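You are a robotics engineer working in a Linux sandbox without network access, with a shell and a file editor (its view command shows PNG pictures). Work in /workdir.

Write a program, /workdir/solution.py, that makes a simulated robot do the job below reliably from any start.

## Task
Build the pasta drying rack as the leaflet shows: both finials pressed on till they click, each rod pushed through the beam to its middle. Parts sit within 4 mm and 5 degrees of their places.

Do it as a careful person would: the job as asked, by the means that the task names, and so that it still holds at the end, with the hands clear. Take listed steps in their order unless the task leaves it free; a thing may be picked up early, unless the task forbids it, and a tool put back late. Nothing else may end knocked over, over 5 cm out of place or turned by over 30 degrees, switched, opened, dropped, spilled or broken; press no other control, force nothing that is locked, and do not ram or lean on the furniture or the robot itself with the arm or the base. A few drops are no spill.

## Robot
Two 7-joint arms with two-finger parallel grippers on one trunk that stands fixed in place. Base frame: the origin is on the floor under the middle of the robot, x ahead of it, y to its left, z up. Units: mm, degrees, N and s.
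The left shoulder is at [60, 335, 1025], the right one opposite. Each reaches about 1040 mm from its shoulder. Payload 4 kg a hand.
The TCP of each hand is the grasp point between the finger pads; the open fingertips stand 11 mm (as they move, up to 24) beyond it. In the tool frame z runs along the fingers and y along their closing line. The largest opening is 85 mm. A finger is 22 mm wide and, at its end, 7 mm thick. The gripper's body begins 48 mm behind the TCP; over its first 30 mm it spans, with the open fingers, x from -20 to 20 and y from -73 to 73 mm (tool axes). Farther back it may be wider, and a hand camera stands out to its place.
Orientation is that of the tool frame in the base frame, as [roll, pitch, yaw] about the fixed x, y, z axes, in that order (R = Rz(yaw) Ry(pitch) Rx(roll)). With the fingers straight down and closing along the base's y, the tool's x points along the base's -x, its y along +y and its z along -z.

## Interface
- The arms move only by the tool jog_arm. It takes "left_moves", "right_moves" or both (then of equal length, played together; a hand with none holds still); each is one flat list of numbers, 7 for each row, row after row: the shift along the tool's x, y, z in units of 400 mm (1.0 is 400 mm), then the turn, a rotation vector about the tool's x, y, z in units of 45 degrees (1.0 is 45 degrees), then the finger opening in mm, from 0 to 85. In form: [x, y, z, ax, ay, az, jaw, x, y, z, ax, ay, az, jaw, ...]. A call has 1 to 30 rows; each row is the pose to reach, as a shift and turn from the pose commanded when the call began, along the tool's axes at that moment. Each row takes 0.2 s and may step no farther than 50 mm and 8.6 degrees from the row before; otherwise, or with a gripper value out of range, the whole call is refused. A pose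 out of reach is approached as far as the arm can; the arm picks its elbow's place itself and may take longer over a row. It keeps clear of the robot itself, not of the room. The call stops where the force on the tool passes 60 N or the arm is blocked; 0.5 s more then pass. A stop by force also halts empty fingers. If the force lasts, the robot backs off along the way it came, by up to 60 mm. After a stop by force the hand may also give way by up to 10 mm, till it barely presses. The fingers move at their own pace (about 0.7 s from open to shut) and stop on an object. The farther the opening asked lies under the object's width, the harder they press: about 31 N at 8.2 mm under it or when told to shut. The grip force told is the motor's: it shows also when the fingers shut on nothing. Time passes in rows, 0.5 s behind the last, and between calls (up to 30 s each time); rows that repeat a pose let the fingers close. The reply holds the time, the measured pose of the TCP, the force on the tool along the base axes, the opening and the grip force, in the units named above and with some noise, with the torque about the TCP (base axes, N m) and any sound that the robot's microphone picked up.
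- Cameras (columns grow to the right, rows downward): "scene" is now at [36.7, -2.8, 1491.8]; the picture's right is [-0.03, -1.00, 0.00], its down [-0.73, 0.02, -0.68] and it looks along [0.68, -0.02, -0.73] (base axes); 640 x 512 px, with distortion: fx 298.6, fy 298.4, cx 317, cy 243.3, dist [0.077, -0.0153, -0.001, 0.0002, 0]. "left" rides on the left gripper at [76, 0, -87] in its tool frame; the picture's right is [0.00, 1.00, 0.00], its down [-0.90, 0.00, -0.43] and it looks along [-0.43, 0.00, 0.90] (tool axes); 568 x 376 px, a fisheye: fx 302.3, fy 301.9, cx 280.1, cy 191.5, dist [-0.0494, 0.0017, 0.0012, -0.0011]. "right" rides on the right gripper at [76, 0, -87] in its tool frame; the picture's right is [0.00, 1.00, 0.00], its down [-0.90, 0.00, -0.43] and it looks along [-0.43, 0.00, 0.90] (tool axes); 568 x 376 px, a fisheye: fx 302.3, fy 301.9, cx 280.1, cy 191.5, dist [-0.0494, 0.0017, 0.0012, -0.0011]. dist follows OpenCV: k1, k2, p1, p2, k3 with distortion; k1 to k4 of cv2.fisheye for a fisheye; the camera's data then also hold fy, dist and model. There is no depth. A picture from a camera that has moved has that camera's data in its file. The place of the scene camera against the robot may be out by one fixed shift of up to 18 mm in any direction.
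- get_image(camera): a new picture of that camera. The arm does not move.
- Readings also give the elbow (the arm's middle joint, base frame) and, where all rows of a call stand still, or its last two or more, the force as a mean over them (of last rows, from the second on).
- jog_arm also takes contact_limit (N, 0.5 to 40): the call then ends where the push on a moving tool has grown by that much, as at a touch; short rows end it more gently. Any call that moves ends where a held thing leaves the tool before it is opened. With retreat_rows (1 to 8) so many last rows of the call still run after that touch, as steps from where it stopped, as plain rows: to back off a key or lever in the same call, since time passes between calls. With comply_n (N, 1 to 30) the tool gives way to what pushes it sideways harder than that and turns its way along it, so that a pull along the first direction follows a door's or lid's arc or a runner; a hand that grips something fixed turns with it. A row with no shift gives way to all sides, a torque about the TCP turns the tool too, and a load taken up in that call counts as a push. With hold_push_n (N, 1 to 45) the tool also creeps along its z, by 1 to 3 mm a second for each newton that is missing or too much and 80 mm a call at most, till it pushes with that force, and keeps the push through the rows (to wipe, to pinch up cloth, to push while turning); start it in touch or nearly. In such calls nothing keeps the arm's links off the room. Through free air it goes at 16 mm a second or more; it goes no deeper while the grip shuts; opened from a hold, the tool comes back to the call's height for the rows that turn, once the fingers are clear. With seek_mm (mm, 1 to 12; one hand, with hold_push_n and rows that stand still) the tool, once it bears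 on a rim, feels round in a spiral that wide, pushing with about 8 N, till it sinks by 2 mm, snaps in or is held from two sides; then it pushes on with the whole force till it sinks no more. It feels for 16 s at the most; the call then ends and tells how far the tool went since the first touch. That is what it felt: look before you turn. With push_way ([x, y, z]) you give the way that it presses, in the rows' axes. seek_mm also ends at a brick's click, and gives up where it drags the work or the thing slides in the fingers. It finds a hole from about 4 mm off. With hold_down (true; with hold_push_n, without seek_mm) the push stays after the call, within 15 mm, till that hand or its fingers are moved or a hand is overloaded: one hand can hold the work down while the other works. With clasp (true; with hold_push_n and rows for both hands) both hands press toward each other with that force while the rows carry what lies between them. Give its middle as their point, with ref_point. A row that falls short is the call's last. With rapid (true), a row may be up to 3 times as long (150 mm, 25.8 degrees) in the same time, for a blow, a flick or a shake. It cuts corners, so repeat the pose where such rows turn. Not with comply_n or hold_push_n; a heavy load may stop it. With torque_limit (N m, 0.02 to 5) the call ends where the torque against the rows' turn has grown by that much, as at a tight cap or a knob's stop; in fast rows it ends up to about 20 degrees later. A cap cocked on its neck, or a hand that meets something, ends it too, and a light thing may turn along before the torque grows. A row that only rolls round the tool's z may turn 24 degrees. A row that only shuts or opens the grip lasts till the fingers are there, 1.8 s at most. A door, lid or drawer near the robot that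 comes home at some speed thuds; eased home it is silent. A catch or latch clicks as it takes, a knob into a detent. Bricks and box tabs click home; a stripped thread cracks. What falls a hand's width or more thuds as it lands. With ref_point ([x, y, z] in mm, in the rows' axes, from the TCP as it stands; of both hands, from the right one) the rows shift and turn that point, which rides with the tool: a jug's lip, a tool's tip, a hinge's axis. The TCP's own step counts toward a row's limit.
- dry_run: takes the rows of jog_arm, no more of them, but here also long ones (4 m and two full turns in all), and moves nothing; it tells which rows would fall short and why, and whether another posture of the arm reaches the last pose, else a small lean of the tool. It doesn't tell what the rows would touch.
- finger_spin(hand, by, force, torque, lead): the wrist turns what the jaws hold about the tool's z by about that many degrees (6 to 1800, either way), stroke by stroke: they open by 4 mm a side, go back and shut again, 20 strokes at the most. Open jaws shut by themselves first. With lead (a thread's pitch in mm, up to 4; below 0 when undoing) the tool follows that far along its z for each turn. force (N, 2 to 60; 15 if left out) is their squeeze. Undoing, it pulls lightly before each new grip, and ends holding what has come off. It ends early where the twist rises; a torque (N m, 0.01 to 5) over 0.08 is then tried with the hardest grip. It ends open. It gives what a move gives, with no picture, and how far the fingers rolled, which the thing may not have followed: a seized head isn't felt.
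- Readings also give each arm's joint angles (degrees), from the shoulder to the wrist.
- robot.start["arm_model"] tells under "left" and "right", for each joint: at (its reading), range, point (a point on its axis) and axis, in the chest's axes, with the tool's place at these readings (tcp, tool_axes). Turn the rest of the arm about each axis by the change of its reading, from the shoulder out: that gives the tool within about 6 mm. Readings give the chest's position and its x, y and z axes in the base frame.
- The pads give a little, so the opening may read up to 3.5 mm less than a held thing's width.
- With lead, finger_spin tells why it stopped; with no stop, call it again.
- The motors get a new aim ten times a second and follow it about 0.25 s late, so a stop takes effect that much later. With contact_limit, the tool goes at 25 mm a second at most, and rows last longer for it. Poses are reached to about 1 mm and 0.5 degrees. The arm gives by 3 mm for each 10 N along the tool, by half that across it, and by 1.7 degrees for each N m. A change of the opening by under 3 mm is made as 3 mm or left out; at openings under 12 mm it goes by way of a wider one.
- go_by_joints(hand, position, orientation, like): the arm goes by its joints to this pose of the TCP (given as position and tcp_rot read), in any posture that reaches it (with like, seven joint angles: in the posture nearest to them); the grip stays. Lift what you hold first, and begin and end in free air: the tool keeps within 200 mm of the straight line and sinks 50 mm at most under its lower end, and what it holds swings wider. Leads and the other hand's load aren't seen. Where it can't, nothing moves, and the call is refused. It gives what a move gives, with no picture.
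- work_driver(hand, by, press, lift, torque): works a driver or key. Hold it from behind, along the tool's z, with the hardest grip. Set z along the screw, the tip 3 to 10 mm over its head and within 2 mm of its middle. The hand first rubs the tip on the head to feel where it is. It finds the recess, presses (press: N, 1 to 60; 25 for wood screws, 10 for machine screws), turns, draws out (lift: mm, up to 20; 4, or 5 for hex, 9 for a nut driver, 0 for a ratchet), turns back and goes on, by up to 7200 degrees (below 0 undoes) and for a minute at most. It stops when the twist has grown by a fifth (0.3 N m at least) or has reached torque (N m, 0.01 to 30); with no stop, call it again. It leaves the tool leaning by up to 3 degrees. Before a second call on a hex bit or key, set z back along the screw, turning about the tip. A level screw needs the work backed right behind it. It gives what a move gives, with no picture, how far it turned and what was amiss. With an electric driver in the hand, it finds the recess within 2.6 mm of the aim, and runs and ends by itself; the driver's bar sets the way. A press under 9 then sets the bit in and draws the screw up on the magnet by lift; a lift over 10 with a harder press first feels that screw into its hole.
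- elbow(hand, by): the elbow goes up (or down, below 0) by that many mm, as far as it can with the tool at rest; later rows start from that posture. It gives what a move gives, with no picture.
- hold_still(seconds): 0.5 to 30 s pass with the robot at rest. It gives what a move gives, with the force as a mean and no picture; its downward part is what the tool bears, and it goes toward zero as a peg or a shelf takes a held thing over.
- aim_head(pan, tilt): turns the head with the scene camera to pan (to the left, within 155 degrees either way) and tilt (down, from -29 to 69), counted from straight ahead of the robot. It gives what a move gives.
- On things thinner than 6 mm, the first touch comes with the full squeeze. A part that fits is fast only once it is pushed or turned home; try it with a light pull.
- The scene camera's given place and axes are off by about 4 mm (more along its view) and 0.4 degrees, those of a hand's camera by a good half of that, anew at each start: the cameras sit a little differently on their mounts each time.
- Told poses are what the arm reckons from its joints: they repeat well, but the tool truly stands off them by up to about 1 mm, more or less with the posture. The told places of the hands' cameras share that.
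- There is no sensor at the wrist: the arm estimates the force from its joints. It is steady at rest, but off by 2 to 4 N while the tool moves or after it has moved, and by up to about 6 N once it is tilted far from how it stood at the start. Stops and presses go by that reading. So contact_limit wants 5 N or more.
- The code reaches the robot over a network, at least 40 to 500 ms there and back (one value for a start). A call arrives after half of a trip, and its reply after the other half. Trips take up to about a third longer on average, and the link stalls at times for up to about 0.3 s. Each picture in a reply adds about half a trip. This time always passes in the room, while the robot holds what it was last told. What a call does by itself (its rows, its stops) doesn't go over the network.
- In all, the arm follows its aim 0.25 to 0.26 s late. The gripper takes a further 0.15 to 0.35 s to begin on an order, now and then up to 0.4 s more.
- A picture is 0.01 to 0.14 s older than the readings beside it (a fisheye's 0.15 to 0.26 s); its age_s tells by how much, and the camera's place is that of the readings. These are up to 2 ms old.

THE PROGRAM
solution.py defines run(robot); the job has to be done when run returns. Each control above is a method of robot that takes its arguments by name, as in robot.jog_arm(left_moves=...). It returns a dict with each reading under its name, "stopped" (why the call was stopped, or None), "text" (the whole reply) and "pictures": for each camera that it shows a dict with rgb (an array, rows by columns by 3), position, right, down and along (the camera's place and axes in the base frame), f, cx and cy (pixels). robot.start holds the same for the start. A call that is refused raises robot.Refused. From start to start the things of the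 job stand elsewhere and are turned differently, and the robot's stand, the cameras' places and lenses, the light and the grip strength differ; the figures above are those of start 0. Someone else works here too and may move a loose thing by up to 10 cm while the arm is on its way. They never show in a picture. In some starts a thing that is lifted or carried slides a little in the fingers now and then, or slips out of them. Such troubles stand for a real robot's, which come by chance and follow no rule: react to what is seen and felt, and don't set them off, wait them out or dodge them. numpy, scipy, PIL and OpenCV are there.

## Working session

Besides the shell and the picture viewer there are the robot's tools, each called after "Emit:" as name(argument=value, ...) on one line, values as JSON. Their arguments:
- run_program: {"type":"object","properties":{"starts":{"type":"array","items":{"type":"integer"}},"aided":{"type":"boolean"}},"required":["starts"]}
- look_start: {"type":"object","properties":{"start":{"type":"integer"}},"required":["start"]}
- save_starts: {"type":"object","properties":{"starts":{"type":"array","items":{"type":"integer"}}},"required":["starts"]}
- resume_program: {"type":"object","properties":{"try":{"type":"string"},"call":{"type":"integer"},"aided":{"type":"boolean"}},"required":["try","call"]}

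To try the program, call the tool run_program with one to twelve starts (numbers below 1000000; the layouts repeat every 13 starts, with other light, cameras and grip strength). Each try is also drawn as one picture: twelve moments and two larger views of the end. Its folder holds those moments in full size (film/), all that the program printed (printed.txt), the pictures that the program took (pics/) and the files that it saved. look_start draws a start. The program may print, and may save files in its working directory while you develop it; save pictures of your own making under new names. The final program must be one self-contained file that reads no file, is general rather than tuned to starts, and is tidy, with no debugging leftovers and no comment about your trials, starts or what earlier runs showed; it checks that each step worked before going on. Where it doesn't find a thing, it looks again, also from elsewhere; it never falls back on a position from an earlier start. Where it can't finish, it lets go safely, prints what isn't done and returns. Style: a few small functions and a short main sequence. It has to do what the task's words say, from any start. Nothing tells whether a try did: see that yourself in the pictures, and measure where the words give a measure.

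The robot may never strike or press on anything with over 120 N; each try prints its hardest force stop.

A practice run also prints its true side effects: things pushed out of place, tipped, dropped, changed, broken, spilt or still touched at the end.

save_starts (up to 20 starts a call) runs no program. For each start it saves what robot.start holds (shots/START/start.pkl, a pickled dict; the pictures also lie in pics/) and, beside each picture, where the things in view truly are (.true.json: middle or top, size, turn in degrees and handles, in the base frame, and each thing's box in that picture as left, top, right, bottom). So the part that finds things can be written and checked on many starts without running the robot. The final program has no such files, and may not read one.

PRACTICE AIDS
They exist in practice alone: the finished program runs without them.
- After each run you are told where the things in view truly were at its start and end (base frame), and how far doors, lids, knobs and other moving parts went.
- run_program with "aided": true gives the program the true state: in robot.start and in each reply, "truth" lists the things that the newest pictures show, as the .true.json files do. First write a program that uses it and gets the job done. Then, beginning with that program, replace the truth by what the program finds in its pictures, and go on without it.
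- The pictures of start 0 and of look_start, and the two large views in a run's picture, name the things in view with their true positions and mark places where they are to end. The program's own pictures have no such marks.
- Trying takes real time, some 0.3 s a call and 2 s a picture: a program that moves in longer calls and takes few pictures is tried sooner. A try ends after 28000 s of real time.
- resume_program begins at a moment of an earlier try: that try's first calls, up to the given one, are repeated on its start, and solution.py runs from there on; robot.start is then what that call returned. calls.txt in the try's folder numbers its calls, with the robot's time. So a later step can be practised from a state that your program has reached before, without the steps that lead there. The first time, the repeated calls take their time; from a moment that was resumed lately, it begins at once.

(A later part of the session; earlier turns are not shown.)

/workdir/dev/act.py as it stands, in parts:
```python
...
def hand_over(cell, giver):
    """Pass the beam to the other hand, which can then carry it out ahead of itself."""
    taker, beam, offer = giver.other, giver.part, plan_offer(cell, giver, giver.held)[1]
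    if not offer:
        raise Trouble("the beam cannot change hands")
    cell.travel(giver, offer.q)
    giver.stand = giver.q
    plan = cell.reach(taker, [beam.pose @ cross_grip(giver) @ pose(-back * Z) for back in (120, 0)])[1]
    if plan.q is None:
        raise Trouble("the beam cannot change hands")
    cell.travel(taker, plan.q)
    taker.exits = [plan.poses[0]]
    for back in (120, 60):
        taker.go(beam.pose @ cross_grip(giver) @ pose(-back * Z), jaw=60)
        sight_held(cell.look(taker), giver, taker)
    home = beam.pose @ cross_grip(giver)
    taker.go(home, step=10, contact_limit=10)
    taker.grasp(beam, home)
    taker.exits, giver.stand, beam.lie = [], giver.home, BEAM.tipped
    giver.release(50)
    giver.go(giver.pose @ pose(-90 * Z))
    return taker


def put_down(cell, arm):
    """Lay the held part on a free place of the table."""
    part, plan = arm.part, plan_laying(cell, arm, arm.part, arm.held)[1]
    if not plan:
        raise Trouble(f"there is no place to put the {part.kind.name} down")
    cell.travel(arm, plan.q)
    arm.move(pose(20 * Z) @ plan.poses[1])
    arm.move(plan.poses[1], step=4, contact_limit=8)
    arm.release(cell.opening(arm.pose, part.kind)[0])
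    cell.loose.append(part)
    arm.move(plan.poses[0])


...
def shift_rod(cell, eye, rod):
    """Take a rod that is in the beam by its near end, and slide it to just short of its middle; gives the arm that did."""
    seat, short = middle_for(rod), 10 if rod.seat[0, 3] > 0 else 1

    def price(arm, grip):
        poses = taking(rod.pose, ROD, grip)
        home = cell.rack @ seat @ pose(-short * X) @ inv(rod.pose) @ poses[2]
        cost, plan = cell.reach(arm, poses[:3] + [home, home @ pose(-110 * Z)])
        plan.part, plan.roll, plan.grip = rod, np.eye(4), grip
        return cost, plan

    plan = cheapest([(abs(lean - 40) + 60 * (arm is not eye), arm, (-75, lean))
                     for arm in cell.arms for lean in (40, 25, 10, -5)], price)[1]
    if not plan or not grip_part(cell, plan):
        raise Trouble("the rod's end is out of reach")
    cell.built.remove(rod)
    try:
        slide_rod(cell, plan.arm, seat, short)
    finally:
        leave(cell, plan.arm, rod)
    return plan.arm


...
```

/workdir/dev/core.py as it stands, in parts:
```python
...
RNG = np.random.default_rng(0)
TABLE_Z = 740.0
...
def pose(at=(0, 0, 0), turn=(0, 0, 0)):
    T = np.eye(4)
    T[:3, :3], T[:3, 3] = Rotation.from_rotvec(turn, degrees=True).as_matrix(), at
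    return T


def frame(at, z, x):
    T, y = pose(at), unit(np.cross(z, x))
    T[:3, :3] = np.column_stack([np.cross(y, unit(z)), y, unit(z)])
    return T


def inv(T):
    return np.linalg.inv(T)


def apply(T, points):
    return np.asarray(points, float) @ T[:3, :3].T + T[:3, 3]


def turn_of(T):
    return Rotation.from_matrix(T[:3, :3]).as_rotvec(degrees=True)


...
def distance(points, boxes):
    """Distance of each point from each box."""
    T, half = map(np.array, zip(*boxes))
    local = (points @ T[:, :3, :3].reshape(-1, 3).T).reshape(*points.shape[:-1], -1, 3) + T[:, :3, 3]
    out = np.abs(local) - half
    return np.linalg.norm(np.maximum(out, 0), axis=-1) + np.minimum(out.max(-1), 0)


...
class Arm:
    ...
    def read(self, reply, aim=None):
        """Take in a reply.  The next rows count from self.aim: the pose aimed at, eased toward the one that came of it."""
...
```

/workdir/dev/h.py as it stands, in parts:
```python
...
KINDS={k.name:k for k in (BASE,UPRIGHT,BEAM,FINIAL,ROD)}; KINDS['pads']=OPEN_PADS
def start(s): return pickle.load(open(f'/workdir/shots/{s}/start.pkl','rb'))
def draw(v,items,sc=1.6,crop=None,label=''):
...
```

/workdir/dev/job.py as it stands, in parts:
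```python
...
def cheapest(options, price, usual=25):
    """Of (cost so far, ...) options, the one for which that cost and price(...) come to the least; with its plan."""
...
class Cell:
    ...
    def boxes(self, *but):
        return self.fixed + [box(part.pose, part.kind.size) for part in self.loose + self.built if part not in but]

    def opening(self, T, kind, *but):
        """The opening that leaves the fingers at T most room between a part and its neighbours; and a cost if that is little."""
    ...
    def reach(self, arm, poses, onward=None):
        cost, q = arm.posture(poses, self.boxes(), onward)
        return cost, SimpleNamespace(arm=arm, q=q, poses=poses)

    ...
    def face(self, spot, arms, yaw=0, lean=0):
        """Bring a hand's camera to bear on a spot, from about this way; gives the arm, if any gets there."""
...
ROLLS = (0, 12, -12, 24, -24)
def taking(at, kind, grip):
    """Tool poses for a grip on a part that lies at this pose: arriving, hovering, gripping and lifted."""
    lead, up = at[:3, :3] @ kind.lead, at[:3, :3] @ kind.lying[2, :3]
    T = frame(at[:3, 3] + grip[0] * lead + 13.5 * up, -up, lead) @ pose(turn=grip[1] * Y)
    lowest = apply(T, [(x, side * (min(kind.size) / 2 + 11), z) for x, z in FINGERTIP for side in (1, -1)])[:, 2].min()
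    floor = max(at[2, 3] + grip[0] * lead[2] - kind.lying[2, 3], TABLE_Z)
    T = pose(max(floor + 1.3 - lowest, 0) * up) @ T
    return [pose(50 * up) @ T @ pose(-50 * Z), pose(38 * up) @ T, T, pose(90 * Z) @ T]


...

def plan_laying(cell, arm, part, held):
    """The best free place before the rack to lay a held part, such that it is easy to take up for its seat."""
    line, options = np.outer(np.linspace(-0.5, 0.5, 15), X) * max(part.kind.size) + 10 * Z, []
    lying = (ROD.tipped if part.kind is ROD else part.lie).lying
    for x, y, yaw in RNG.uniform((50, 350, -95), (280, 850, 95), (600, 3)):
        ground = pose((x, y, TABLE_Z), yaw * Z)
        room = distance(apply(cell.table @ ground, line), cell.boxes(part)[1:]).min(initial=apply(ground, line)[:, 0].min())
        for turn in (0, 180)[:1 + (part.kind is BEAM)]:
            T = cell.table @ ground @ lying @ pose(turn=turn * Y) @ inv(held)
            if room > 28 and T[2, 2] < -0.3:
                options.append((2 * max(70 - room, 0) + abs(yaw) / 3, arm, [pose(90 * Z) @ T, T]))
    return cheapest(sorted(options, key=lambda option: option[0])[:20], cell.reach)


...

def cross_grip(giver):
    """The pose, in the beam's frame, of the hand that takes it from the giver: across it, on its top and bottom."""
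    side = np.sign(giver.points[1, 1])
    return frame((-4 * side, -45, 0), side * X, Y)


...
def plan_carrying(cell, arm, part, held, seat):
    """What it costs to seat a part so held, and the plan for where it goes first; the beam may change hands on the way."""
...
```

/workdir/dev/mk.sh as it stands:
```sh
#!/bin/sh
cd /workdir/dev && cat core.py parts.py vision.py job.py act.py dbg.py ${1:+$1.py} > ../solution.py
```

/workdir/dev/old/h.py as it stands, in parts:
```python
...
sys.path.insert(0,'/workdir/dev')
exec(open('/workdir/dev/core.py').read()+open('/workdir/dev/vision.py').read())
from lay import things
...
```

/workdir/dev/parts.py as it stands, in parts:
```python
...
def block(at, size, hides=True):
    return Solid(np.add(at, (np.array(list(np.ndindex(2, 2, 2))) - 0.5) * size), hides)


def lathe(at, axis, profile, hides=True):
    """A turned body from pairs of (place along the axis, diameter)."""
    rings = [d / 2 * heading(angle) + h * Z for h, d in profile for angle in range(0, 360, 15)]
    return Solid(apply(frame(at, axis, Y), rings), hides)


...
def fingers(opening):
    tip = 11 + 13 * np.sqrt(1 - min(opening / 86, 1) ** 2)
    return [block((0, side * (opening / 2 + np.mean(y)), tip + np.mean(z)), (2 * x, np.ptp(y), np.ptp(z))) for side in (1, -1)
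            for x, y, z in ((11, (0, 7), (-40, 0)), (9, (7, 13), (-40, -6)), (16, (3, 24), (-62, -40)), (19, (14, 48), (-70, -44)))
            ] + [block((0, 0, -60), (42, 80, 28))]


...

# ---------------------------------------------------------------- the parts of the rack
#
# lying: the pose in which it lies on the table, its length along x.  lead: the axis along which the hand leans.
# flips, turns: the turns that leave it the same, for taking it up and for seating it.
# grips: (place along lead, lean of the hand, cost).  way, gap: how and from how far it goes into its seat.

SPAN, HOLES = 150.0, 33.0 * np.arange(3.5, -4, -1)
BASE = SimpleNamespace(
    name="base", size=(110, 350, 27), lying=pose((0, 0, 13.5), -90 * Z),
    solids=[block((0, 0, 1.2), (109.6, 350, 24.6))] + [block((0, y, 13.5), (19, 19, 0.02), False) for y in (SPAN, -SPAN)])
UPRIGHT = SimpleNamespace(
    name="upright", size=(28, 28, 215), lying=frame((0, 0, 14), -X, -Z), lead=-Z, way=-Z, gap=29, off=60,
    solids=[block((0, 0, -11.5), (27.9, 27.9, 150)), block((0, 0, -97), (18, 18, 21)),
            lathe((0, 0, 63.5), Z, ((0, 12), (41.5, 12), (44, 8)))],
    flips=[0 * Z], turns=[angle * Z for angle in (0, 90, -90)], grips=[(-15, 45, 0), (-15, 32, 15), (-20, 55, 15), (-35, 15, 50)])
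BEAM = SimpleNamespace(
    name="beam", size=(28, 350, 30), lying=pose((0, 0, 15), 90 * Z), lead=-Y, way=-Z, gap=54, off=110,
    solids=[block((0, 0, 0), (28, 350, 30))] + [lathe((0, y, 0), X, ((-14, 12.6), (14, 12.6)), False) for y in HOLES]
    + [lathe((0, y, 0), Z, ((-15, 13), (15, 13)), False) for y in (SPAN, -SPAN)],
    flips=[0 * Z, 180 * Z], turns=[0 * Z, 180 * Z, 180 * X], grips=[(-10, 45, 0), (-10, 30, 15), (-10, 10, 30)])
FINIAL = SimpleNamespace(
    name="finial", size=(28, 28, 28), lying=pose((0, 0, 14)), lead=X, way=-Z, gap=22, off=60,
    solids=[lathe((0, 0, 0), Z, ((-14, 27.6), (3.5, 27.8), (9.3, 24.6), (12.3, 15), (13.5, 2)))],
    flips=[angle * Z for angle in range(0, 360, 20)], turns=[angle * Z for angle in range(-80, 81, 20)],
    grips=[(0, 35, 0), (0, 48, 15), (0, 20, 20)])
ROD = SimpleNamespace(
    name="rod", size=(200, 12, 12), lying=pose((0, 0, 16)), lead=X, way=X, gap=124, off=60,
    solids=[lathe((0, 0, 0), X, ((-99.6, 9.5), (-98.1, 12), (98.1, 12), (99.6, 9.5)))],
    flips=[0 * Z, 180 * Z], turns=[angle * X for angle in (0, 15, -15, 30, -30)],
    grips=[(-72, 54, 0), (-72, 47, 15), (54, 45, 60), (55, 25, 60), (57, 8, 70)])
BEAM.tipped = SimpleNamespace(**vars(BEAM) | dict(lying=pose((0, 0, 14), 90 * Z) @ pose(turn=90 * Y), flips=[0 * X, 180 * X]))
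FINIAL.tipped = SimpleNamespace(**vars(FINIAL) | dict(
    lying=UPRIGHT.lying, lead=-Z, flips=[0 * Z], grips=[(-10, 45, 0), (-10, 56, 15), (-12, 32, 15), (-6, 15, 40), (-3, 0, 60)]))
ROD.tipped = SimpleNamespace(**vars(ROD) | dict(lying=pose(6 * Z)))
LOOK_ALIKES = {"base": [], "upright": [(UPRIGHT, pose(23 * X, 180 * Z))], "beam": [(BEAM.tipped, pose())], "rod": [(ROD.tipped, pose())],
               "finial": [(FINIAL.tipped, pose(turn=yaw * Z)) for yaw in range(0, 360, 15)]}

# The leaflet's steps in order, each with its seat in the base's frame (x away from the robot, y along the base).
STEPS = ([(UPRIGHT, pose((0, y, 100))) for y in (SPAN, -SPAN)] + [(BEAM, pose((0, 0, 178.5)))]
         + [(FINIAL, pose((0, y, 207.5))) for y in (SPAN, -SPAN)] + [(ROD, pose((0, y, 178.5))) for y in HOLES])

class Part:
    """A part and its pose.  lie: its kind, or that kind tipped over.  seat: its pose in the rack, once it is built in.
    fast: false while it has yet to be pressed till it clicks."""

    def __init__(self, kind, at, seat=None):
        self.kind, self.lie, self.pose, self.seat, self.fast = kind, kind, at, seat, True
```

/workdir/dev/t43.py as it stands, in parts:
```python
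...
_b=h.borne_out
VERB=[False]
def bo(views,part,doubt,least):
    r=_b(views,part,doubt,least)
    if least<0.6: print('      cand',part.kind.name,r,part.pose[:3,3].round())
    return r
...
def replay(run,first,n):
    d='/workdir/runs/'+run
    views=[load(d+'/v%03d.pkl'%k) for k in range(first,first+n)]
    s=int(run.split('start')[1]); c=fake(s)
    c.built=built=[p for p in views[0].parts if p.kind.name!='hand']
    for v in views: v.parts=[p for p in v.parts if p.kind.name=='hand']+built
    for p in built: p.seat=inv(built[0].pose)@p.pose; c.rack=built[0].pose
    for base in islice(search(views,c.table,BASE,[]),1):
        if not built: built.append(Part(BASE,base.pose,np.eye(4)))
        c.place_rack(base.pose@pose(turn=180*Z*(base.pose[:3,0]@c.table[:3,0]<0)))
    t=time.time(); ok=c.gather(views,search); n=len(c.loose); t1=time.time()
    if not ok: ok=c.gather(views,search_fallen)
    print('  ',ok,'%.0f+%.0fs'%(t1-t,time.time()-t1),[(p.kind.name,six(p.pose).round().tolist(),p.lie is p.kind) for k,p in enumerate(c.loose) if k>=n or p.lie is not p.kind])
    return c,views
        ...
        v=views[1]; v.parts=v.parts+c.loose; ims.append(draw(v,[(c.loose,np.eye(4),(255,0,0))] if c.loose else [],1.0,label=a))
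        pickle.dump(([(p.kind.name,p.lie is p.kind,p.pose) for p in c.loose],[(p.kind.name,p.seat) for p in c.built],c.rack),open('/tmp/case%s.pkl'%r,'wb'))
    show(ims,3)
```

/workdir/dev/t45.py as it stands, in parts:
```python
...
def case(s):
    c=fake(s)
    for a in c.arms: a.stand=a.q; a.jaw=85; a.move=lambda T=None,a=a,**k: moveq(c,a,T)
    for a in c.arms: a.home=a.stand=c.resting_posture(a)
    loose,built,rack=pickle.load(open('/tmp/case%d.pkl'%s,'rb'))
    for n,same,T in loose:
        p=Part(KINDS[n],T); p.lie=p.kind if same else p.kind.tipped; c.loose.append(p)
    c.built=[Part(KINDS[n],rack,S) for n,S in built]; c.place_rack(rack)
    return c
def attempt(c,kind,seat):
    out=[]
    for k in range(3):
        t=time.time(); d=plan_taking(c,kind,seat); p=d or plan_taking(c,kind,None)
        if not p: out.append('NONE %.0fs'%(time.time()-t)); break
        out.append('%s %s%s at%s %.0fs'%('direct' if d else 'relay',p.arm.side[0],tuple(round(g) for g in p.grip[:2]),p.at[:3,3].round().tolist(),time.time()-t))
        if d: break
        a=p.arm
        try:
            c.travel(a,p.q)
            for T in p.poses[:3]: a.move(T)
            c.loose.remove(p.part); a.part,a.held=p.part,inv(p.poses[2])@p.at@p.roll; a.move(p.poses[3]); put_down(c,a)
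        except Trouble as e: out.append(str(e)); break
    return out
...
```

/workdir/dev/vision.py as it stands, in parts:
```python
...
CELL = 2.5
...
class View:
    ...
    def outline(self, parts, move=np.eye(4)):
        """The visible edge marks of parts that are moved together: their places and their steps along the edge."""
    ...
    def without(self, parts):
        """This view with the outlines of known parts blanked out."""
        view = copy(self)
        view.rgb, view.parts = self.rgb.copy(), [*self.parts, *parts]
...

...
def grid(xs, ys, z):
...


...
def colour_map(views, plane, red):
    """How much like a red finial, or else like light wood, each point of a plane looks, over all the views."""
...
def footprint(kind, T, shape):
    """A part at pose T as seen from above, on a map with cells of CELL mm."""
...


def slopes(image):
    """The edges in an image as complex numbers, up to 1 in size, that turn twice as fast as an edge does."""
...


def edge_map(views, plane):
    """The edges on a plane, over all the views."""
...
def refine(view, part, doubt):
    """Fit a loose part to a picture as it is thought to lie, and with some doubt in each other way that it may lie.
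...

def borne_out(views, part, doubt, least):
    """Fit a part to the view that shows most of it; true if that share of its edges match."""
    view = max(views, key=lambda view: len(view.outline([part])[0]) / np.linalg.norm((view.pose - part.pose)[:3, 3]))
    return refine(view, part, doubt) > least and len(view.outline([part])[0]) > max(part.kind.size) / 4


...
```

View /workdir/pics/a.png

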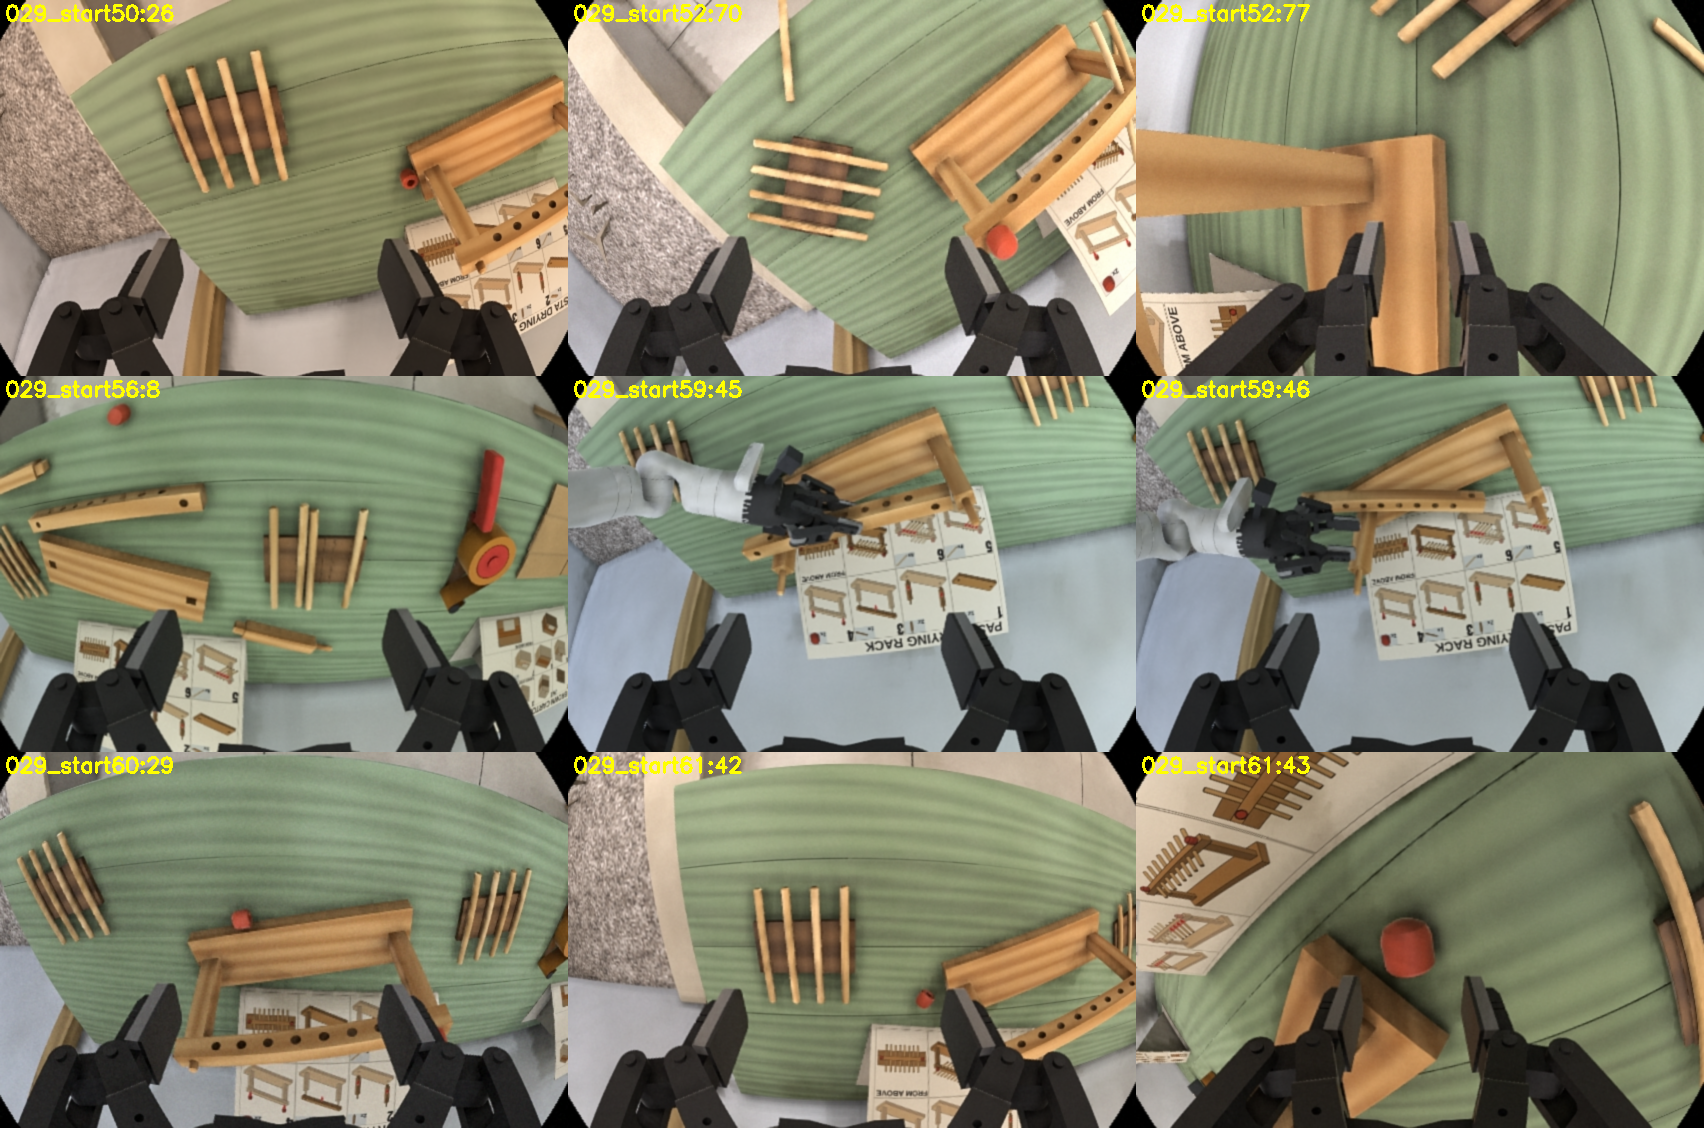

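```bash
cd /workdir; awk '/DROP/{buf=""} {buf=buf"\n"$0} END{print buf}' runs/029_start59/log.txt | awk '/look v40/{g=1} /look v47/{g=0} g' | grep -v ' gbj \|look v\|fit v3[89]\|fit v40\|> refine' | sed 's/ q\[[^]]*\]//; s/, /,/g; s/  */ /g; s/np.float64//' | cut -c1-160 | awk '/SURVEY/{g=1} g' | grep -v 'fit v4[12] '| head -50; echo; grep -B8 'TROUBLE.*held up' runs/029_start59/log.txt | sed 's/, /,/g; s/  */ /g; s/np.float64//' | cut -c1-170
```

```text
 SURVEY [830.6,-154.5,753.4,0.0,-0.1,7.6] [('bea',607.0,-13.0,754.0),('fin',525.0,-196.0,754.0),('fin',521.0,44.0,754.0),('rod',659.0,-521.0,756.0),('rod',689.0
STEP 2 beam 220
 > plan_taking
 < plan_taking ('right',(-10,30,15),[606.6,-12.5,753.9,-91.0,52.1,91.0],[0.0,0.0,0.0],'')
 573.4 r move [597.2,-17.8,804.7] F[0.3,-1.4,1.1] w44.5/0.0 e[-1.0,-0.2,0.2,0.1,-0.3,-0.1] 
 T bas [832,-152,753] -82 0 | upr [811,-3,853] -172 0 | upr [852,-300,853] 7 0 X 
 < refine ((0.9),False,[608.0,-13.0,755.0,-91.0,52.0,91.0])
 576.0 r move [599.0,-18.1,806.5] F[0.1,-1.2,1.3] w44.5/0.0 e[-0.3,0.4,-0.1,-0.0,-0.2,0.1] 
 578.3 r move [599.3,-17.7,768.7] F[-0.2,-0.7,2.2] w44.5/0.0 e[0.2,0.2,-0.1,-0.0,-0.2,0.1] cl 
 580.3 r move [599.2,-17.6,768.7] F[-0.4,-0.7,1.9] w29.9/36.8 
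 582.2 r move [598.7,-18.0,859.2] F[-0.2,-0.5,-0.5] w29.9/37.2 e[-0.2,0.1,-0.9,0.1,-0.0,0.1] 
 592.8 r move [731.4,-234.1,878.2] F[0.6,-1.4,0.4] w29.9/36.5 e[-0.8,0.5,-0.2,-0.0,-0.1,-0.1] 
 T bas [832,-152,753] -82 0 | upr [811,-3,853] -172 0 | upr [852,-300,853] 7 0 | bea [750,-254,878] -80 180 X 
 > line_up
 602.3 r move [817.6,-166.1,876.6] F[-3.7,-4.7,-0.1] w29.9/36.9 e[-1.7,-0.5,-2.4,-0.5,-0.6,-0.1] 
 T bas [832,-152,753] -82 0 | upr [811,1,854] -172 3 | upr [856,-299,854] 8 3 | bea [830,-187,876] -92 179 X 
 fit v43 base+2 s2 share 0.46 d[-0.7,2.4,0.0,-0.0,-0.0,0.0] at [830.8,-148.6,753.5] 0.1s
 fit v43 base+2 s6 share 0.58 d[-1.2,6.8,0.0,-0.0,0.1,0.1] at [830.2,-144.2,753.5] 0.1s
 fit v43 beam s3 share 0.39 d[0.2,-2.4,-3.9,0.5,0.8,-0.6] at [827.2,-155.7,874.8] 0.1s
 fit v43 beam s8 share 0.80 d[3.4,-0.4,-0.0,-0.3,-10.0,0.2] at [830.6,-153.5,877.0] 0.1s
 605.5 r move [821.2,-162.0,879.3] F[0.6,-5.2,0.8] w29.9/36.3 e[-3.0,1.6,-1.3,-0.5,-0.4,-0.2] 
 T bas [835,-146,753] -80 0 | upr [807,6,854] -170 3 | upr [863,-294,854] 10 2 | bea [833,-181,879] -89 179 X 
 fit v44 base+2 s2 share 0.51 d[1.6,-0.7,0.4,-0.1,-0.0,0.7] at [831.9,-144.9,753.9] 0.1s
 fit v44 base+2 s6 share 0.58 d[2.5,5.9,0.2,-0.1,-0.1,1.7] at [832.7,-138.4,753.7] 0.1s
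 fit v44 beam s3 share 0.43 d[-0.9,2.5,2.3,-0.1,-0.2,0.2] at [834.0,-146.4,882.3] 0.1s
 fit v44 beam s8 share 0.83 d[2.7,-0.5,0.2,-0.4,-7.5,0.3] at [831.8,-146.9,879.4] 0.1s
 608.5 r move [824.7,-156.0,879.8] F[0.0,-5.4,1.0] w29.9/36.8 e[-0.7,1.5,-0.8,-0.5,-0.3,-0.2] 
 T bas [838,-138,753] -78 0 | upr [803,13,854] -168 3 | upr [874,-284,854] 12 2 | bea [836,-173,879] -86 179 X 
 fit v45 base+2 s2 share 0.39 d[0.1,0.5,0.1,-0.0,-0.0,0.3] at [832.8,-137.9,753.6] 0.1s
 fit v45 base+2 s6 share 0.59 d[3.1,7.8,0.2,-0.1,-0.1,2.6] at [835.8,-130.5,753.7] 0.1s
 fit v45 beam s3 share 0.54 d[-1.3,1.4,1.0,-0.9,-1.5,0.9] at [834.7,-139.5,881.5] 0.1s
 fit v45 beam s8 share 0.77 d[1.2,-0.1,-0.3,-0.1,-5.7,-0.0] at [833.2,-139.8,879.7] 0.1s
 611.5 r move [829.1,-146.9,882.8] F[-1.0,-4.1,-2.1] w29.9/36.8 e[0.8,-0.7,0.4,0.2,-0.3,-0.1] 
 > press
 614.6 r move [829.0,-147.3,930.9] F[1.4,-0.9,-3.1] w29.9/37.2 e[0.7,0.4,-0.0,-0.0,0.2,-0.1] cl 
 615.5 r move [829.0,-147.3,930.7] F[1.4,-1.0,-3.1] w29.9/36.5 e[0.7,-0.2,-0.0,-0.0,0.2,-0.1] 
 < press -1.637978261875105
 616.8 r move [829.0,-147.4,930.5] F[1.1,-0.9,-2.9] w44.5/0.6 
 619.1 r move [781.3,-245.9,932.0] F[0.3,-2.2,1.5] w44.5/0.1 e[-0.9,0.9,0.5,0.0,0.3,-0.0] 
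 T bas [841,-126,753] -74 0 | upr [801,19,853] -165 0 | upr [882,-270,853] 16 0 | bea [865,-215,781] -109 90 X 
 fit v46 base+3 s2 share 0.44 d[-1.3,2.8,0.1,-0.1,-0.0,0.2] at [834.5,-127.7,753.6] 0.2s
 fit v46 base+3 s6 share 0.63 d[5.0,5.4,-0.1,-0.1,-0.0,3.4] at [840.8,-125.2,753.4] 0.2s
 > sight_seated
 fit v46 beam s3 share 0.35 d[-0.3,-0.6,-1.2,-0.1,-0.1,0.2] at [840.3,-125.6,930.7] 0.1s
TROUBLE Trouble the beam is not where it should be ['sight_seated','sight']
 > withdraw
 T bas [841,-126,753] -74 0 | upr [801,19,853] -165 0 | upr [882,-270,853] 16 0 | bea [865,-215,781] -109 90 X 

 T bas [831,-152,753] -82 0 | upr [811,-3,853] -172 0 | upr [802,-308,875] 8 1 X 
 look v12
 fit v12 base+1 s2 share 0.84 d[-0.4,-0.1,0.2,0.1,-0.0,-0.4] at [831.2,-152.1,753.7] 0.1s
 fit v12 base+1 s6 share 0.85 d[-0.6,-0.1,0.4,0.0,-0.0,-0.5] at [831.0,-152.1,753.9] 0.1s
 fit v12 upright s1 share 0.51 d[-0.2,-0.1,0.4,-0.0,-0.1,0.0] at [801.9,-308.2,916.8] 0.0s
 fit v12 upright s7 share 0.55 d[-0.7,-0.1,1.5,-0.0,0.5,0.0] at [802.9,-308.1,916.5] 0.0s
 > line_up
 140.8 r move [843.1,-301.8,918.8] F[3.8,-2.3,25.6] w27.9/37.1 q[17,50,30,92,-137,31,-54] e[-21.6,0.2,-5.4,-0.5,-2.4,-0.3] 
TROUBLE Trouble the right hand was held up: None ['insert','line_up','go']
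```

```bash
cd /workdir/dev; export OMP_NUM_THREADS=1; python - <<'E'
def sub(f,a,b):
    s=open(f).read(); assert s.count(a)==1,(f,a,s.count(a)); open(f,'w').write(s.replace(a,b))
s=open('parts.py').read()
i=s.index('# ---------------------------------------------------------------- the parts of the rack'); k=s.index('# The leaflet')
s=s[:i]+'''# ---------------------------------------------------------------- the parts of the rack
#
# lying: the pose in which it lies on the table, its length along x.  lead: the axis along which the hand leans.
# flips, turns: the turns that leave it the same, for taking it up and for seating it.  spins: other ways the hand may face.
# grips: (place along lead, lean of the hand, cost).  way, gap: how and from how far it goes into its seat.

def variant(kind, **changes):
    return SimpleNamespace(**vars(kind) | changes)


SPAN, HOLES = 150.0, 33.0 * np.arange(3.5, -4, -1)
BASE = SimpleNamespace(
    name="base", size=(110, 350, 27), lying=pose((0, 0, 13.5), -90 * Z),
    solids=[block((0, 0, 1.2), (109.6, 350, 24.6))] + [block((0, y, 13.5), (19, 19, 0.02), False) for y in (SPAN, -SPAN)])
UPRIGHT = SimpleNamespace(
    name="upright", size=(28, 28, 215), lying=frame((0, 0, 14), -X, -Z), lead=-Z, way=-Z, gap=29, off=60,
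    solids=[block((0, 0, -11.5), (27.9, 27.9, 150)), block((0, 0, -97), (18, 18, 21)),
            lathe((0, 0, 63.5), Z, ((0, 12), (41.5, 12), (44, 8)))],
    flips=[0 * Z], spins=[180], turns=[angle * Z for angle in (0, 90, -90)],
    grips=[(-15, 45, 0), (-15, 32, 15), (-20, 55, 15), (-35, 15, 50)])
BEAM = SimpleNamespace(
    name="beam", size=(28, 350, 30), lying=pose((0, 0, 15), 90 * Z), lead=-Y, way=-Z, gap=54, off=110,
    solids=[block((0, 0, 0), (28, 350, 30))] + [lathe((0, y, 0), X, ((-14, 12.6), (14, 12.6)), False) for y in HOLES]
    + [lathe((0, y, 0), Z, ((-15, 13), (15, 13)), False) for y in (SPAN, -SPAN)],
    flips=[0 * Z, 180 * Z], spins=[], turns=[0 * Z, 180 * Z], grips=[(-10, 45, 0), (-10, 30, 15), (-10, 10, 30)])
FINIAL = SimpleNamespace(
    name="finial", size=(28, 28, 28), lying=pose((0, 0, 14)), lead=X, way=-Z, gap=22, off=60,
    solids=[lathe((0, 0, 0), Z, ((-14, 27.6), (3.5, 27.8), (9.3, 24.6), (12.3, 15), (13.5, 2))),
            lathe((0, 0, -14), Z, ((0, 12.6), (0.02, 12.6)), False)],
    flips=[angle * Z for angle in range(0, 360, 20)], spins=[], turns=[angle * Z for angle in range(-80, 81, 20)],
    grips=[(0, 35, 0), (0, 48, 15), (0, 20, 20)])
ROD = SimpleNamespace(
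    name="rod", size=(200, 12, 12), lying=pose((0, 0, 16)), lead=X, way=X, gap=124, off=60,
    solids=[lathe((0, 0, 0), X, ((-99.6, 9.5), (-98.1, 12), (98.1, 12), (99.6, 9.5)))],
    flips=[0 * Z, 180 * Z], spins=[], turns=[angle * X for angle in (0, 15, -15, 30, -30)],
    grips=[(-72, 54, 0), (-72, 47, 15), (54, 45, 60), (55, 25, 60), (57, 8, 70)])

# How else a part may lie once it has fallen; and what may be mistaken for it, with the move that takes it there.
TIPPED_BEAM = variant(BEAM, lying=pose((0, 0, 14), 90 * Z) @ pose(turn=90 * Y), flips=[0 * X, 180 * X], spins=[180])
TIPPED_FINIAL = variant(FINIAL, lying=UPRIGHT.lying, lead=-Z, flips=[0 * Z], spins=[90, 180, 270],
                        grips=[(-10, 45, 0), (-10, 56, 15), (-12, 32, 15), (-6, 15, 40), (-3, 0, 60)])
UPTURNED_FINIAL = variant(FINIAL, lying=pose((0, 0, 13.5), 180 * X), grips=[])
BARE_ROD = variant(ROD, lying=pose(6 * Z))
LOOK_ALIKES = {"base": [], "upright": [(UPRIGHT, pose(23 * X, 180 * Z))], "beam": [(TIPPED_BEAM, pose())], "rod": [(BARE_ROD, pose())],
               "finial": [(UPTURNED_FINIAL, pose())] + [(TIPPED_FINIAL, pose(turn=yaw * Z)) for yaw in range(0, 360, 15)]}

'''+s[k:]
s=s.replace("lie: its kind, or that kind tipped over.","lie: its kind, or the variant for how it lies.")
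open('parts.py','w').write(s)

s=open('job.py').read()
i=s.index('def plan_laying('); k=s.index('def cross_grip(')
s=s[:i]+'''def laid(part):
    """How a part is to lie when it is put down."""
    return BARE_ROD if part.kind is ROD else TIPPED_FINIAL if part.lie is UPTURNED_FINIAL else part.lie


def plan_laying(cell, arm, part, held):
    """The best free place before the rack to lay a held part, such that it is easy to take up for its seat."""
    line, options = np.outer(np.linspace(-0.5, 0.5, 15), X) * max(part.kind.size) + 10 * Z, []
    tool = min((pose(turn=turn * X) @ pose(-laid(part).lying[:3, 3]) @ laid(part).lying @ inv(held) for turn in (0, 180)), key=lambda T: T[2, 2])
    for x, y, yaw in RNG.uniform((50, 350, -95), (280, 850, 95), (600, 3)):
        ground = pose((x, y, TABLE_Z), yaw * Z)
        room = distance(apply(cell.table @ ground, line), cell.boxes(part)[1:]).min(initial=apply(ground, line)[:, 0].min())
        T = cell.table @ ground @ pose(laid(part).lying[:3, 3]) @ tool
        if room > 28 and T[2, 2] < -0.3:
            options.append((2 * max(70 - room, 0) + abs(yaw) / 3 + 150 * max(-T[:3, 2] @ cell.table[:3, 0], 0), arm, [pose(90 * Z) @ T, T]))
    return cheapest(sorted(options, key=lambda option: option[0])[:20], cell.reach)


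def grips_for(part, seat):
    """Cost, flip, roll and grip of each way to take up a part for a seat, or with no seat, to lay it elsewhere."""
    lie, rolls = part.lie, ROLLS if part.kind is ROD or seat is None else [0]
    plain = {(int(share * (max(lie.size) - 28) - lean / 4), lean, 60 * abs(share) + abs(lean))
             for share in (0, 0.25, -0.25)[:1 if part.kind is FINIAL else 3] for lean in (0, -20, 25, 45)}
    return [(cost + 2 * abs(roll), pose(turn=flip), pose(turn=roll * lie.lead), (place, lean, spin))
            for place, lean, cost in (plain if seat is None else lie.grips) for flip in lie.flips for roll in rolls
            for spin in [0] + lie.spins * (seat is None or part.kind is BEAM)]


def plan_taking(cell, kind, seat):
    """The best way to take up a part of a kind.  What has fallen or lies in the rack's way goes first, else the leftmost;
    after setbacks the choice is varied."""
    onward, options = {}, []

    def price(arm, part, at, roll, grip):
        poses = taking(at @ roll, part.lie, grip)
        held, cramp = inv(poses[2]) @ at @ roll, cell.opening(poses[2], kind, part)[1]
        key = arm, id(part.lie), grip
        if cramp < np.inf and key not in onward:
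            onward[key] = plan_carrying(cell, arm, part, held, seat)
        if cramp == np.inf or not onward[key][1]:
            return np.inf, None
        cost, plan = cell.reach(arm, poses, onward[key][1].q)
        plan.part, plan.at, plan.roll, plan.grip = part, at, roll, grip
        return cramp + cost + onward[key][0], plan

    for part in (part for part in cell.loose if part.kind is kind):
        y = apply(inv(cell.rack), part.pose[:3, 3])[1]
        rank = -0.2 * y - 200 * (kind is ROD and abs(y) < 210) - 200 * (abs(part.pose[2, 3] - TABLE_Z - kind.lying[2, 3]) > 5)
        options += [(rank + cost + RNG.uniform(0, 30 * cell.setbacks), arm, part, part.pose @ flip, roll, grip)
                    for arm in cell.arms for cost, flip, roll, grip in grips_for(part, seat)]
    return cheapest(options, price, 65)[1]


'''+s[k:]
open('job.py','w').write(s)
sub('job.py','''    lead, up = at[:3, :3] @ kind.lead, at[:3, :3] @ kind.lying[2, :3]
    T = frame(at[:3, 3] + grip[0] * lead + 13.5 * up, -up, lead) @ pose(turn=grip[1] * Y)
''','''    (place, lean, spin), up = grip, at[:3, :3] @ kind.lying[2, :3]
    lead = apply(pose(turn=spin * up), at[:3, :3] @ kind.lead)
    T = frame(at[:3, 3] + place * lead + 13.5 * up, -up, lead) @ pose(turn=lean * Y)
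''')
sub('job.py','grip[0] * lead[2]','place * lead[2]')
sub('act.py','arm, (-75, lean))','arm, (-75, lean, 0))')
sub('act.py','BEAM.tipped','TIPPED_BEAM')
sub('act.py','''    cell.loose.append(part)
''','''    part.lie = laid(part)
    cell.loose.append(part)
''')
s=open('vision.py').read()
i=s.index('def borne_out(')
s=s[:i]+'''def borne_out(views, part, doubt):
    """Fit a part to the view that shows most of it; gives the share of its edges that match."""
    view = max(views, key=lambda view: len(view.outline([part])[0]) / np.linalg.norm((view.pose - part.pose)[:3, 3]))
    return refine(view, part, doubt) * (len(view.outline([part])[0]) > max(part.kind.size) / 4)


def table_map(table, height):
    return apply(table, grid(np.arange(0, 650, CELL), np.arange(0, 1200, CELL), TABLE_Z + height))


def match(image, pattern):
    """The mean of image times pattern, with the pattern laid on each place; both may be complex."""
    return signal.correlate(image, pattern / np.abs(pattern).sum(), "same", "fft").real


def candidates(table, kind, rate, least):
    """Likely parts of a kind with their scores, best first.  rate: how well a footprint suits each place on the table's map."""
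    half, yaws = int(max(kind.size) / 2 / CELL) + 10, range(0, 360 if kind is UPRIGHT else 180, 3)
    scores = [rate(footprint(kind, pose((half * CELL, half * CELL, 0), yaw * Z) @ kind.lying, (2 * half + 1,) * 2)) for yaw in yaws]
    score, best = np.max(scores, 0), np.argmax(scores, 0)
    while score.max() > least:
        cell = np.unravel_index(score.argmax(), score.shape)
        T = pose((cell[0] * CELL, cell[1] * CELL, TABLE_Z), yaws[best[cell]] * Z) @ kind.lying
        yield score[cell], Part(kind, table @ T)
        score[ndimage.binary_dilation(footprint(kind, T, score.shape), iterations=5)] = 0


def search(views, table, kind, known):
    """Parts of a kind that stand out from the table by their colour, apart from the known ones."""
    image = colour_map(views, table_map(table, kind.lying[2, 3] + min(kind.size) / 4), kind is FINIAL)
    for part in known:
        if part.pose[2, 3] < TABLE_Z + 40:
            image[ndimage.binary_dilation(footprint(part.kind, inv(table) @ part.pose, image.shape), iterations=2)] = 0

    def rate(inside):
        return match(image, inside) - match(image, np.abs(ndimage.distance_transform_edt(~inside) - 4) < 2.1)

    yield from (part for _, part in islice(candidates(table, kind, rate, 0.35), 13) if borne_out(views, part, 0.1) > 0.7)


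def search_fallen(views, table, kind, known):
    """A part that lies on or against the known ones, or over the table's edge: by the edges that they do not account for."""
    blanked, wider, found = [view.without(known) for view in views], table @ pose(-40 * CELL * X), []
    for height in (27, 14, 0):
        plane = table_map(wider, height + min(kind.size) - 3)
        image, edges = colour_map(views, plane, kind is FINIAL), edge_map(blanked, plane)

        def rate(inside):
            rim = slopes(ndimage.gaussian_filter(60.0 * inside, 0.7)[..., None])
            return match(image, inside) * match(edges, rim) * (np.arange(len(image)) > 40)[:, None]

        for score, part in islice(candidates(wider, kind, rate, 0.2), 4):
            part.pose = pose(height * Z) @ part.pose
            share = borne_out(blanked, part, 0)
            found += [(score + share, part)] * bool(share > 0.55)
    if found:
        yield max(found, key=lambda pair: pair[0])[1]
'''
open('vision.py','w').write(s)
sub('h.py','def start(s)','LIES=[BASE,UPRIGHT,BEAM,FINIAL,ROD,TIPPED_BEAM,TIPPED_FINIAL,UPTURNED_FINIAL,BARE_ROD]; BEAM.tipped,FINIAL.tipped,ROD.tipped=TIPPED_BEAM,TIPPED_FINIAL,BARE_ROD\ndef lieno(p): return [l is p.lie for l in LIES].index(True)\ndef start(s)')
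s=open('t43.py').read()
s=s.replace("def bo(views,part,doubt,least):\n    r=_b(views,part,doubt,least)\n    if least<0.6: print('      cand',part.kind.name,r,part.pose[:3,3].round())","def bo(views,part,doubt):\n    r=_b(views,part,doubt)\n    if doubt==0: print(' %.2f'%r,part.pose[:3,3].round().astype(int).tolist(),end='')")
s=s.replace("p.lie is p.kind,p.pose)","lieno(p),p.pose)").replace("tolist(),p.lie is p.kind)","tolist(),lieno(p))").replace("'/tmp/case%s.pkl'%r","'/tmp/case%s.pkl'%r[-2:]")
open('t43.py','w').write(s)
sub('t45.py','p.kind if same else p.kind.tipped','LIES[same]')
sub('t45.py','p.grip[:2]','p.grip')
E
(python t43.py 38:39:9 40:8:3 42:8:3 43:12:9 44:16:9 45:12:9 47:24:9 48:35:3 > o1.txt 2>&1 & python t43.py 49:84:9 029_start50:24:3 029_start52:68:9 029_start56:8:9 029_start60:28:3 029_start61:40:3 > o2.txt 2>&1; wait); cat o1.txt o2.txt | sed 's/\.0,/,/g; s/, /,/g' | cut -c1-330
```

```text
38:39:9
 0.88 [406,599,779] 0.88 [406,599,779] 0.88 [406,599,779]   True 5+8s [('beam',[406,599,779,94,49,-94.0],5)]
40:8:3
   True 7+0s []
42:8:3
   True 6+0s []
43:12:9
 0.71 [780,-171,780] 0.72 [780,-171,780] 0.79 [781,-171,780]   True 8+8s [('upright',[780,-171,780,61,74,-61.0],1)]
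44:16:9
 0.82 [708,-167,781] 0.80 [708,-167,783]   True 8+7s [('upright',[708,-167,781,-116,20,117.0],1)]
45:12:9
 0.58 [686,60,781] 0.75 [684,59,783] 0.55 [728,60,782]   True 8+7s [('upright',[684,59,783,126,0,-128.0],1)]
47:24:9
 0.62 [760,163,781] 0.73 [763,163,781] 0.61 [767,165,781]   True 3+6s [('finial',[763,163,781,-0,-0,-0.0],3)]
48:35:3
   True 3+0s [('finial',[902,-227,754,85,58,-85.0],6)]
49:84:9
 0.92 [629,-157,761] 0.89 [629,-157,761] 0.96 [631,-157,756]   True 1+5s [('rod',[631,-157,756,-0,0,163.0],4)]
029_start50:24:3
   True 3+0s [('finial',[821,-144,754,-180,-9,0.0],7)]
029_start52:68:9
 0.59 [754,-145,772] 0.79 [780,-90,783] 0.61 [751,-31,773] 0.59 [797,-75,783] 0.59 [755,-138,770] 0.89 [785,-84,773] 0.55 [754,-23,770] 0.58 [803,-67,773] 1.00 [502,-289,746] 0.54 [760,-145,782] 0.49 [793,-83,783] 0.43 [759,-30,783]   True 2+7s [('rod',[767,263,746,0,-0,152.0],8),('rod',[502,-289,746,0,-0,144.0],8)]
029_start56:8:9
 0.83 [754,303,768] 0.86 [764,310,756] 0.78 [771,308,746]   True 7+5s [('rod',[764,310,756,0,-0,1.0],4)]
029_start60:28:3
   True 3+0s [('finial',[774,-85,754,-69,70,69.0],6)]
029_start61:40:3
   True 3+0s [('finial',[860,-194,754,-105,37,105.0],6)]
```

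```bash
cd /workdir/dev; export OMP_NUM_THREADS=1; sed -i 's/share = borne_out(blanked, part, 0)/share = borne_out(blanked, part, -0.04)/' vision.py; sed -i 's/if doubt==0:/if doubt<=0:/' t43.py;  (timeout 500 python t45.py 38 40 42 43 44 45 47 56 > o1.txt 2>&1 &  timeout 500 python t45.py 48 49 50 52 60 61 > o2.txt 2>&1; wait); cat o1.txt o2.txt | sed 's/\.0,/,/g; s/, /,/g'
```

```text
38 beam ['relay l(0,0,180) at[406,599,779.0] 1s','direct l(-10,45,180) at[330,532,754.0] 1s']
40 upright ['relay l(-6,25,180) at[860,183,754.0] 4s','direct l(-15,45,0) at[591,21,754.0] 0s']
42 upright ['relay l(0,0,180) at[678,191,754.0] 1s','direct l(-15,45,0) at[554,233,754.0] 0s']
43 upright ['relay r(46,0,180) at[780,-171,780.0] 6s','direct r(-15,45,0) at[580,-255,754.0] 1s']
44 upright ['direct r(-15,45,0) at[708,-167,781.0] 0s']
45 upright ['direct r(-15,45,0) at[684,59,783.0] 0s']
47 finial ['direct l(0,48,0) at[763,163,781.0] 0s']
56 upright ['direct r(-15,32,0) at[562,-215,754.0] 1s']
48 finial ['relay r(5,-20,180) at[902,-227,754.0] 13s','direct r(-12,32,0) at[632,-220,754.0] 1s']
49 rod ['direct l(-72,54,0) at[631,-157,756.0] 0s']
50 finial ['NONE 6s']
52 rod ['direct l(-72,54,0) at[502,-289,746.0] 0s']
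60 finial ['NONE 1s']
61 finial ['relay r(5,-20,270) at[860,-194,754.0] 4s','direct r(-12,32,0) at[698,-239,754.0] 1s']
```

```bash
cd /workdir/dev; export OMP_NUM_THREADS=1; cat > t46.py <<'E'
from t45 import *
for s in map(int,sys.argv[1:]):
    c=case(s); kind,seat=STEPS[len(c.built)-1]; part=[p for p in c.loose if p.kind is kind][0]
    print(s,'table',apply(inv(c.table),part.pose[:3,3]).round(),'rack',apply(inv(c.rack),part.pose[:3,3]).round(),'lead',(inv(c.rack)@part.pose)[:3,:3]@part.lie.lead)
    rows=[]
    for cost,flip,roll,grip in grips_for(part,None):
        at=part.pose@flip@roll; poses=taking(at,part.lie,grip); held=inv(poses[2])@at
        marks=np.concatenate([solid.marks[::2,0] for solid in fingers(40)]); d=distance(apply(poses[2],marks),c.boxes(part)[len(c.fixed):]).min()
        rows.append((d,grip,turn_of(flip).round().tolist(),turn_of(roll).round().tolist(),poses,held))
    rows.sort(key=lambda r:-r[0])
    for d,grip,f,r,poses,held in rows[:60:5]:
        print('  ',round(d,1),grip,f,r,[(round(min(c.reach(a,poses)[0],999)),round(min(plan_laying(c,a,part,held)[0],999))) for a in c.arms])
E
python t46.py 50 60 2>&1 | sed 's/np.float64//g' | cut -c1-220
```

```text
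50 table [334. 453. 754.] rack [  -4. -190.    1.] lead [ 0.99 -0.11  0.  ]
   3.7 (-11, 45, 0) [-0.0, -0.0, -100.0] [-24.0, 0.0, 0.0] [(999, 67), (999, 65)]
   2.1 (0, 0, 0) [-0.0, -0.0, -100.0] [0.0, 0.0, 0.0] [(999, 999), (999, 999)]
   1.9 (0, 0, 0) [0.0, 0.0, 80.0] [-12.0, 0.0, 0.0] [(999, 999), (999, 999)]
   1.5 (0, 0, 0) [0.0, 0.0, 80.0] [-24.0, 0.0, 0.0] [(999, 999), (999, 999)]
   0.4 (5, -20, 0) [0.0, 0.0, 80.0] [12.0, 0.0, 0.0] [(999, 999), (999, 999)]
   0.3 (-11, 45, 0) [-0.0, -0.0, -100.0] [24.0, 0.0, 0.0] [(999, 64), (999, 67)]
   -0.7 (-11, 45, 0) [0.0, 0.0, -60.0] [24.0, 0.0, 0.0] [(999, 66), (999, 65)]
   -1.5 (0, 0, 0) [0.0, 0.0, -80.0] [24.0, 0.0, 0.0] [(999, 999), (999, 999)]
   -2.4 (0, 0, 0) [0.0, 0.0, 100.0] [-24.0, 0.0, 0.0] [(999, 999), (999, 999)]
   -3.3 (0, 0, 0) [0.0, 0.0, -80.0] [0.0, 0.0, 0.0] [(999, 999), (999, 999)]
   -3.7 (-11, 45, 0) [0.0, 0.0, -80.0] [0.0, 0.0, 0.0] [(999, 65), (999, 70)]
   -4.0 (-11, 45, 0) [0.0, 0.0, -80.0] [-12.0, 0.0, 0.0] [(999, 66), (57, 63)]
60 table [249. 535. 754.] rack [-71. -83.   1.] lead [-0.2  -0.98  0.  ]
   2.2 (-11, 45, 90) [0.0, 0.0, 0.0] [0.0, 0.0, -24.0] [(999, 25), (999, 16)]
   -0.4 (-6, 25, 90) [0.0, 0.0, 0.0] [0.0, 0.0, 24.0] [(999, 19), (999, 15)]
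   -1.1 (5, -20, 90) [0.0, 0.0, 0.0] [0.0, 0.0, -12.0] [(999, 13), (999, 16)]
   -1.3 (-6, 25, 90) [0.0, 0.0, 0.0] [0.0, 0.0, 12.0] [(999, 14), (999, 12)]
   -1.9 (0, 0, 90) [0.0, 0.0, 0.0] [0.0, 0.0, -24.0] [(58, 13), (30, 16)]
   -2.2 (5, -20, 270) [0.0, 0.0, 0.0] [0.0, 0.0, -12.0] [(33, 24), (11, 24)]
   -3.7 (0, 0, 90) [0.0, 0.0, 0.0] [0.0, 0.0, 24.0] [(999, 11), (999, 15)]
   -5.3 (5, -20, 90) [0.0, 0.0, 0.0] [0.0, 0.0, 12.0] [(999, 14), (999, 15)]
   -5.7 (-11, 45, 0) [0.0, 0.0, 0.0] [0.0, 0.0, -24.0] [(41, 19), (999, 24)]
   -7.8 (-6, 25, 270) [0.0, 0.0, 0.0] [0.0, 0.0, 24.0] [(999, 24), (999, 26)]
   -11.0 (-6, 25, 0) [0.0, 0.0, 0.0] [0.0, 0.0, -12.0] [(999, 17), (999, 20)]
   -12.5 (5, -20, 180) [0.0, 0.0, 0.0] [0.0, 0.0, -12.0] [(999, 20), (999, 9)]
```

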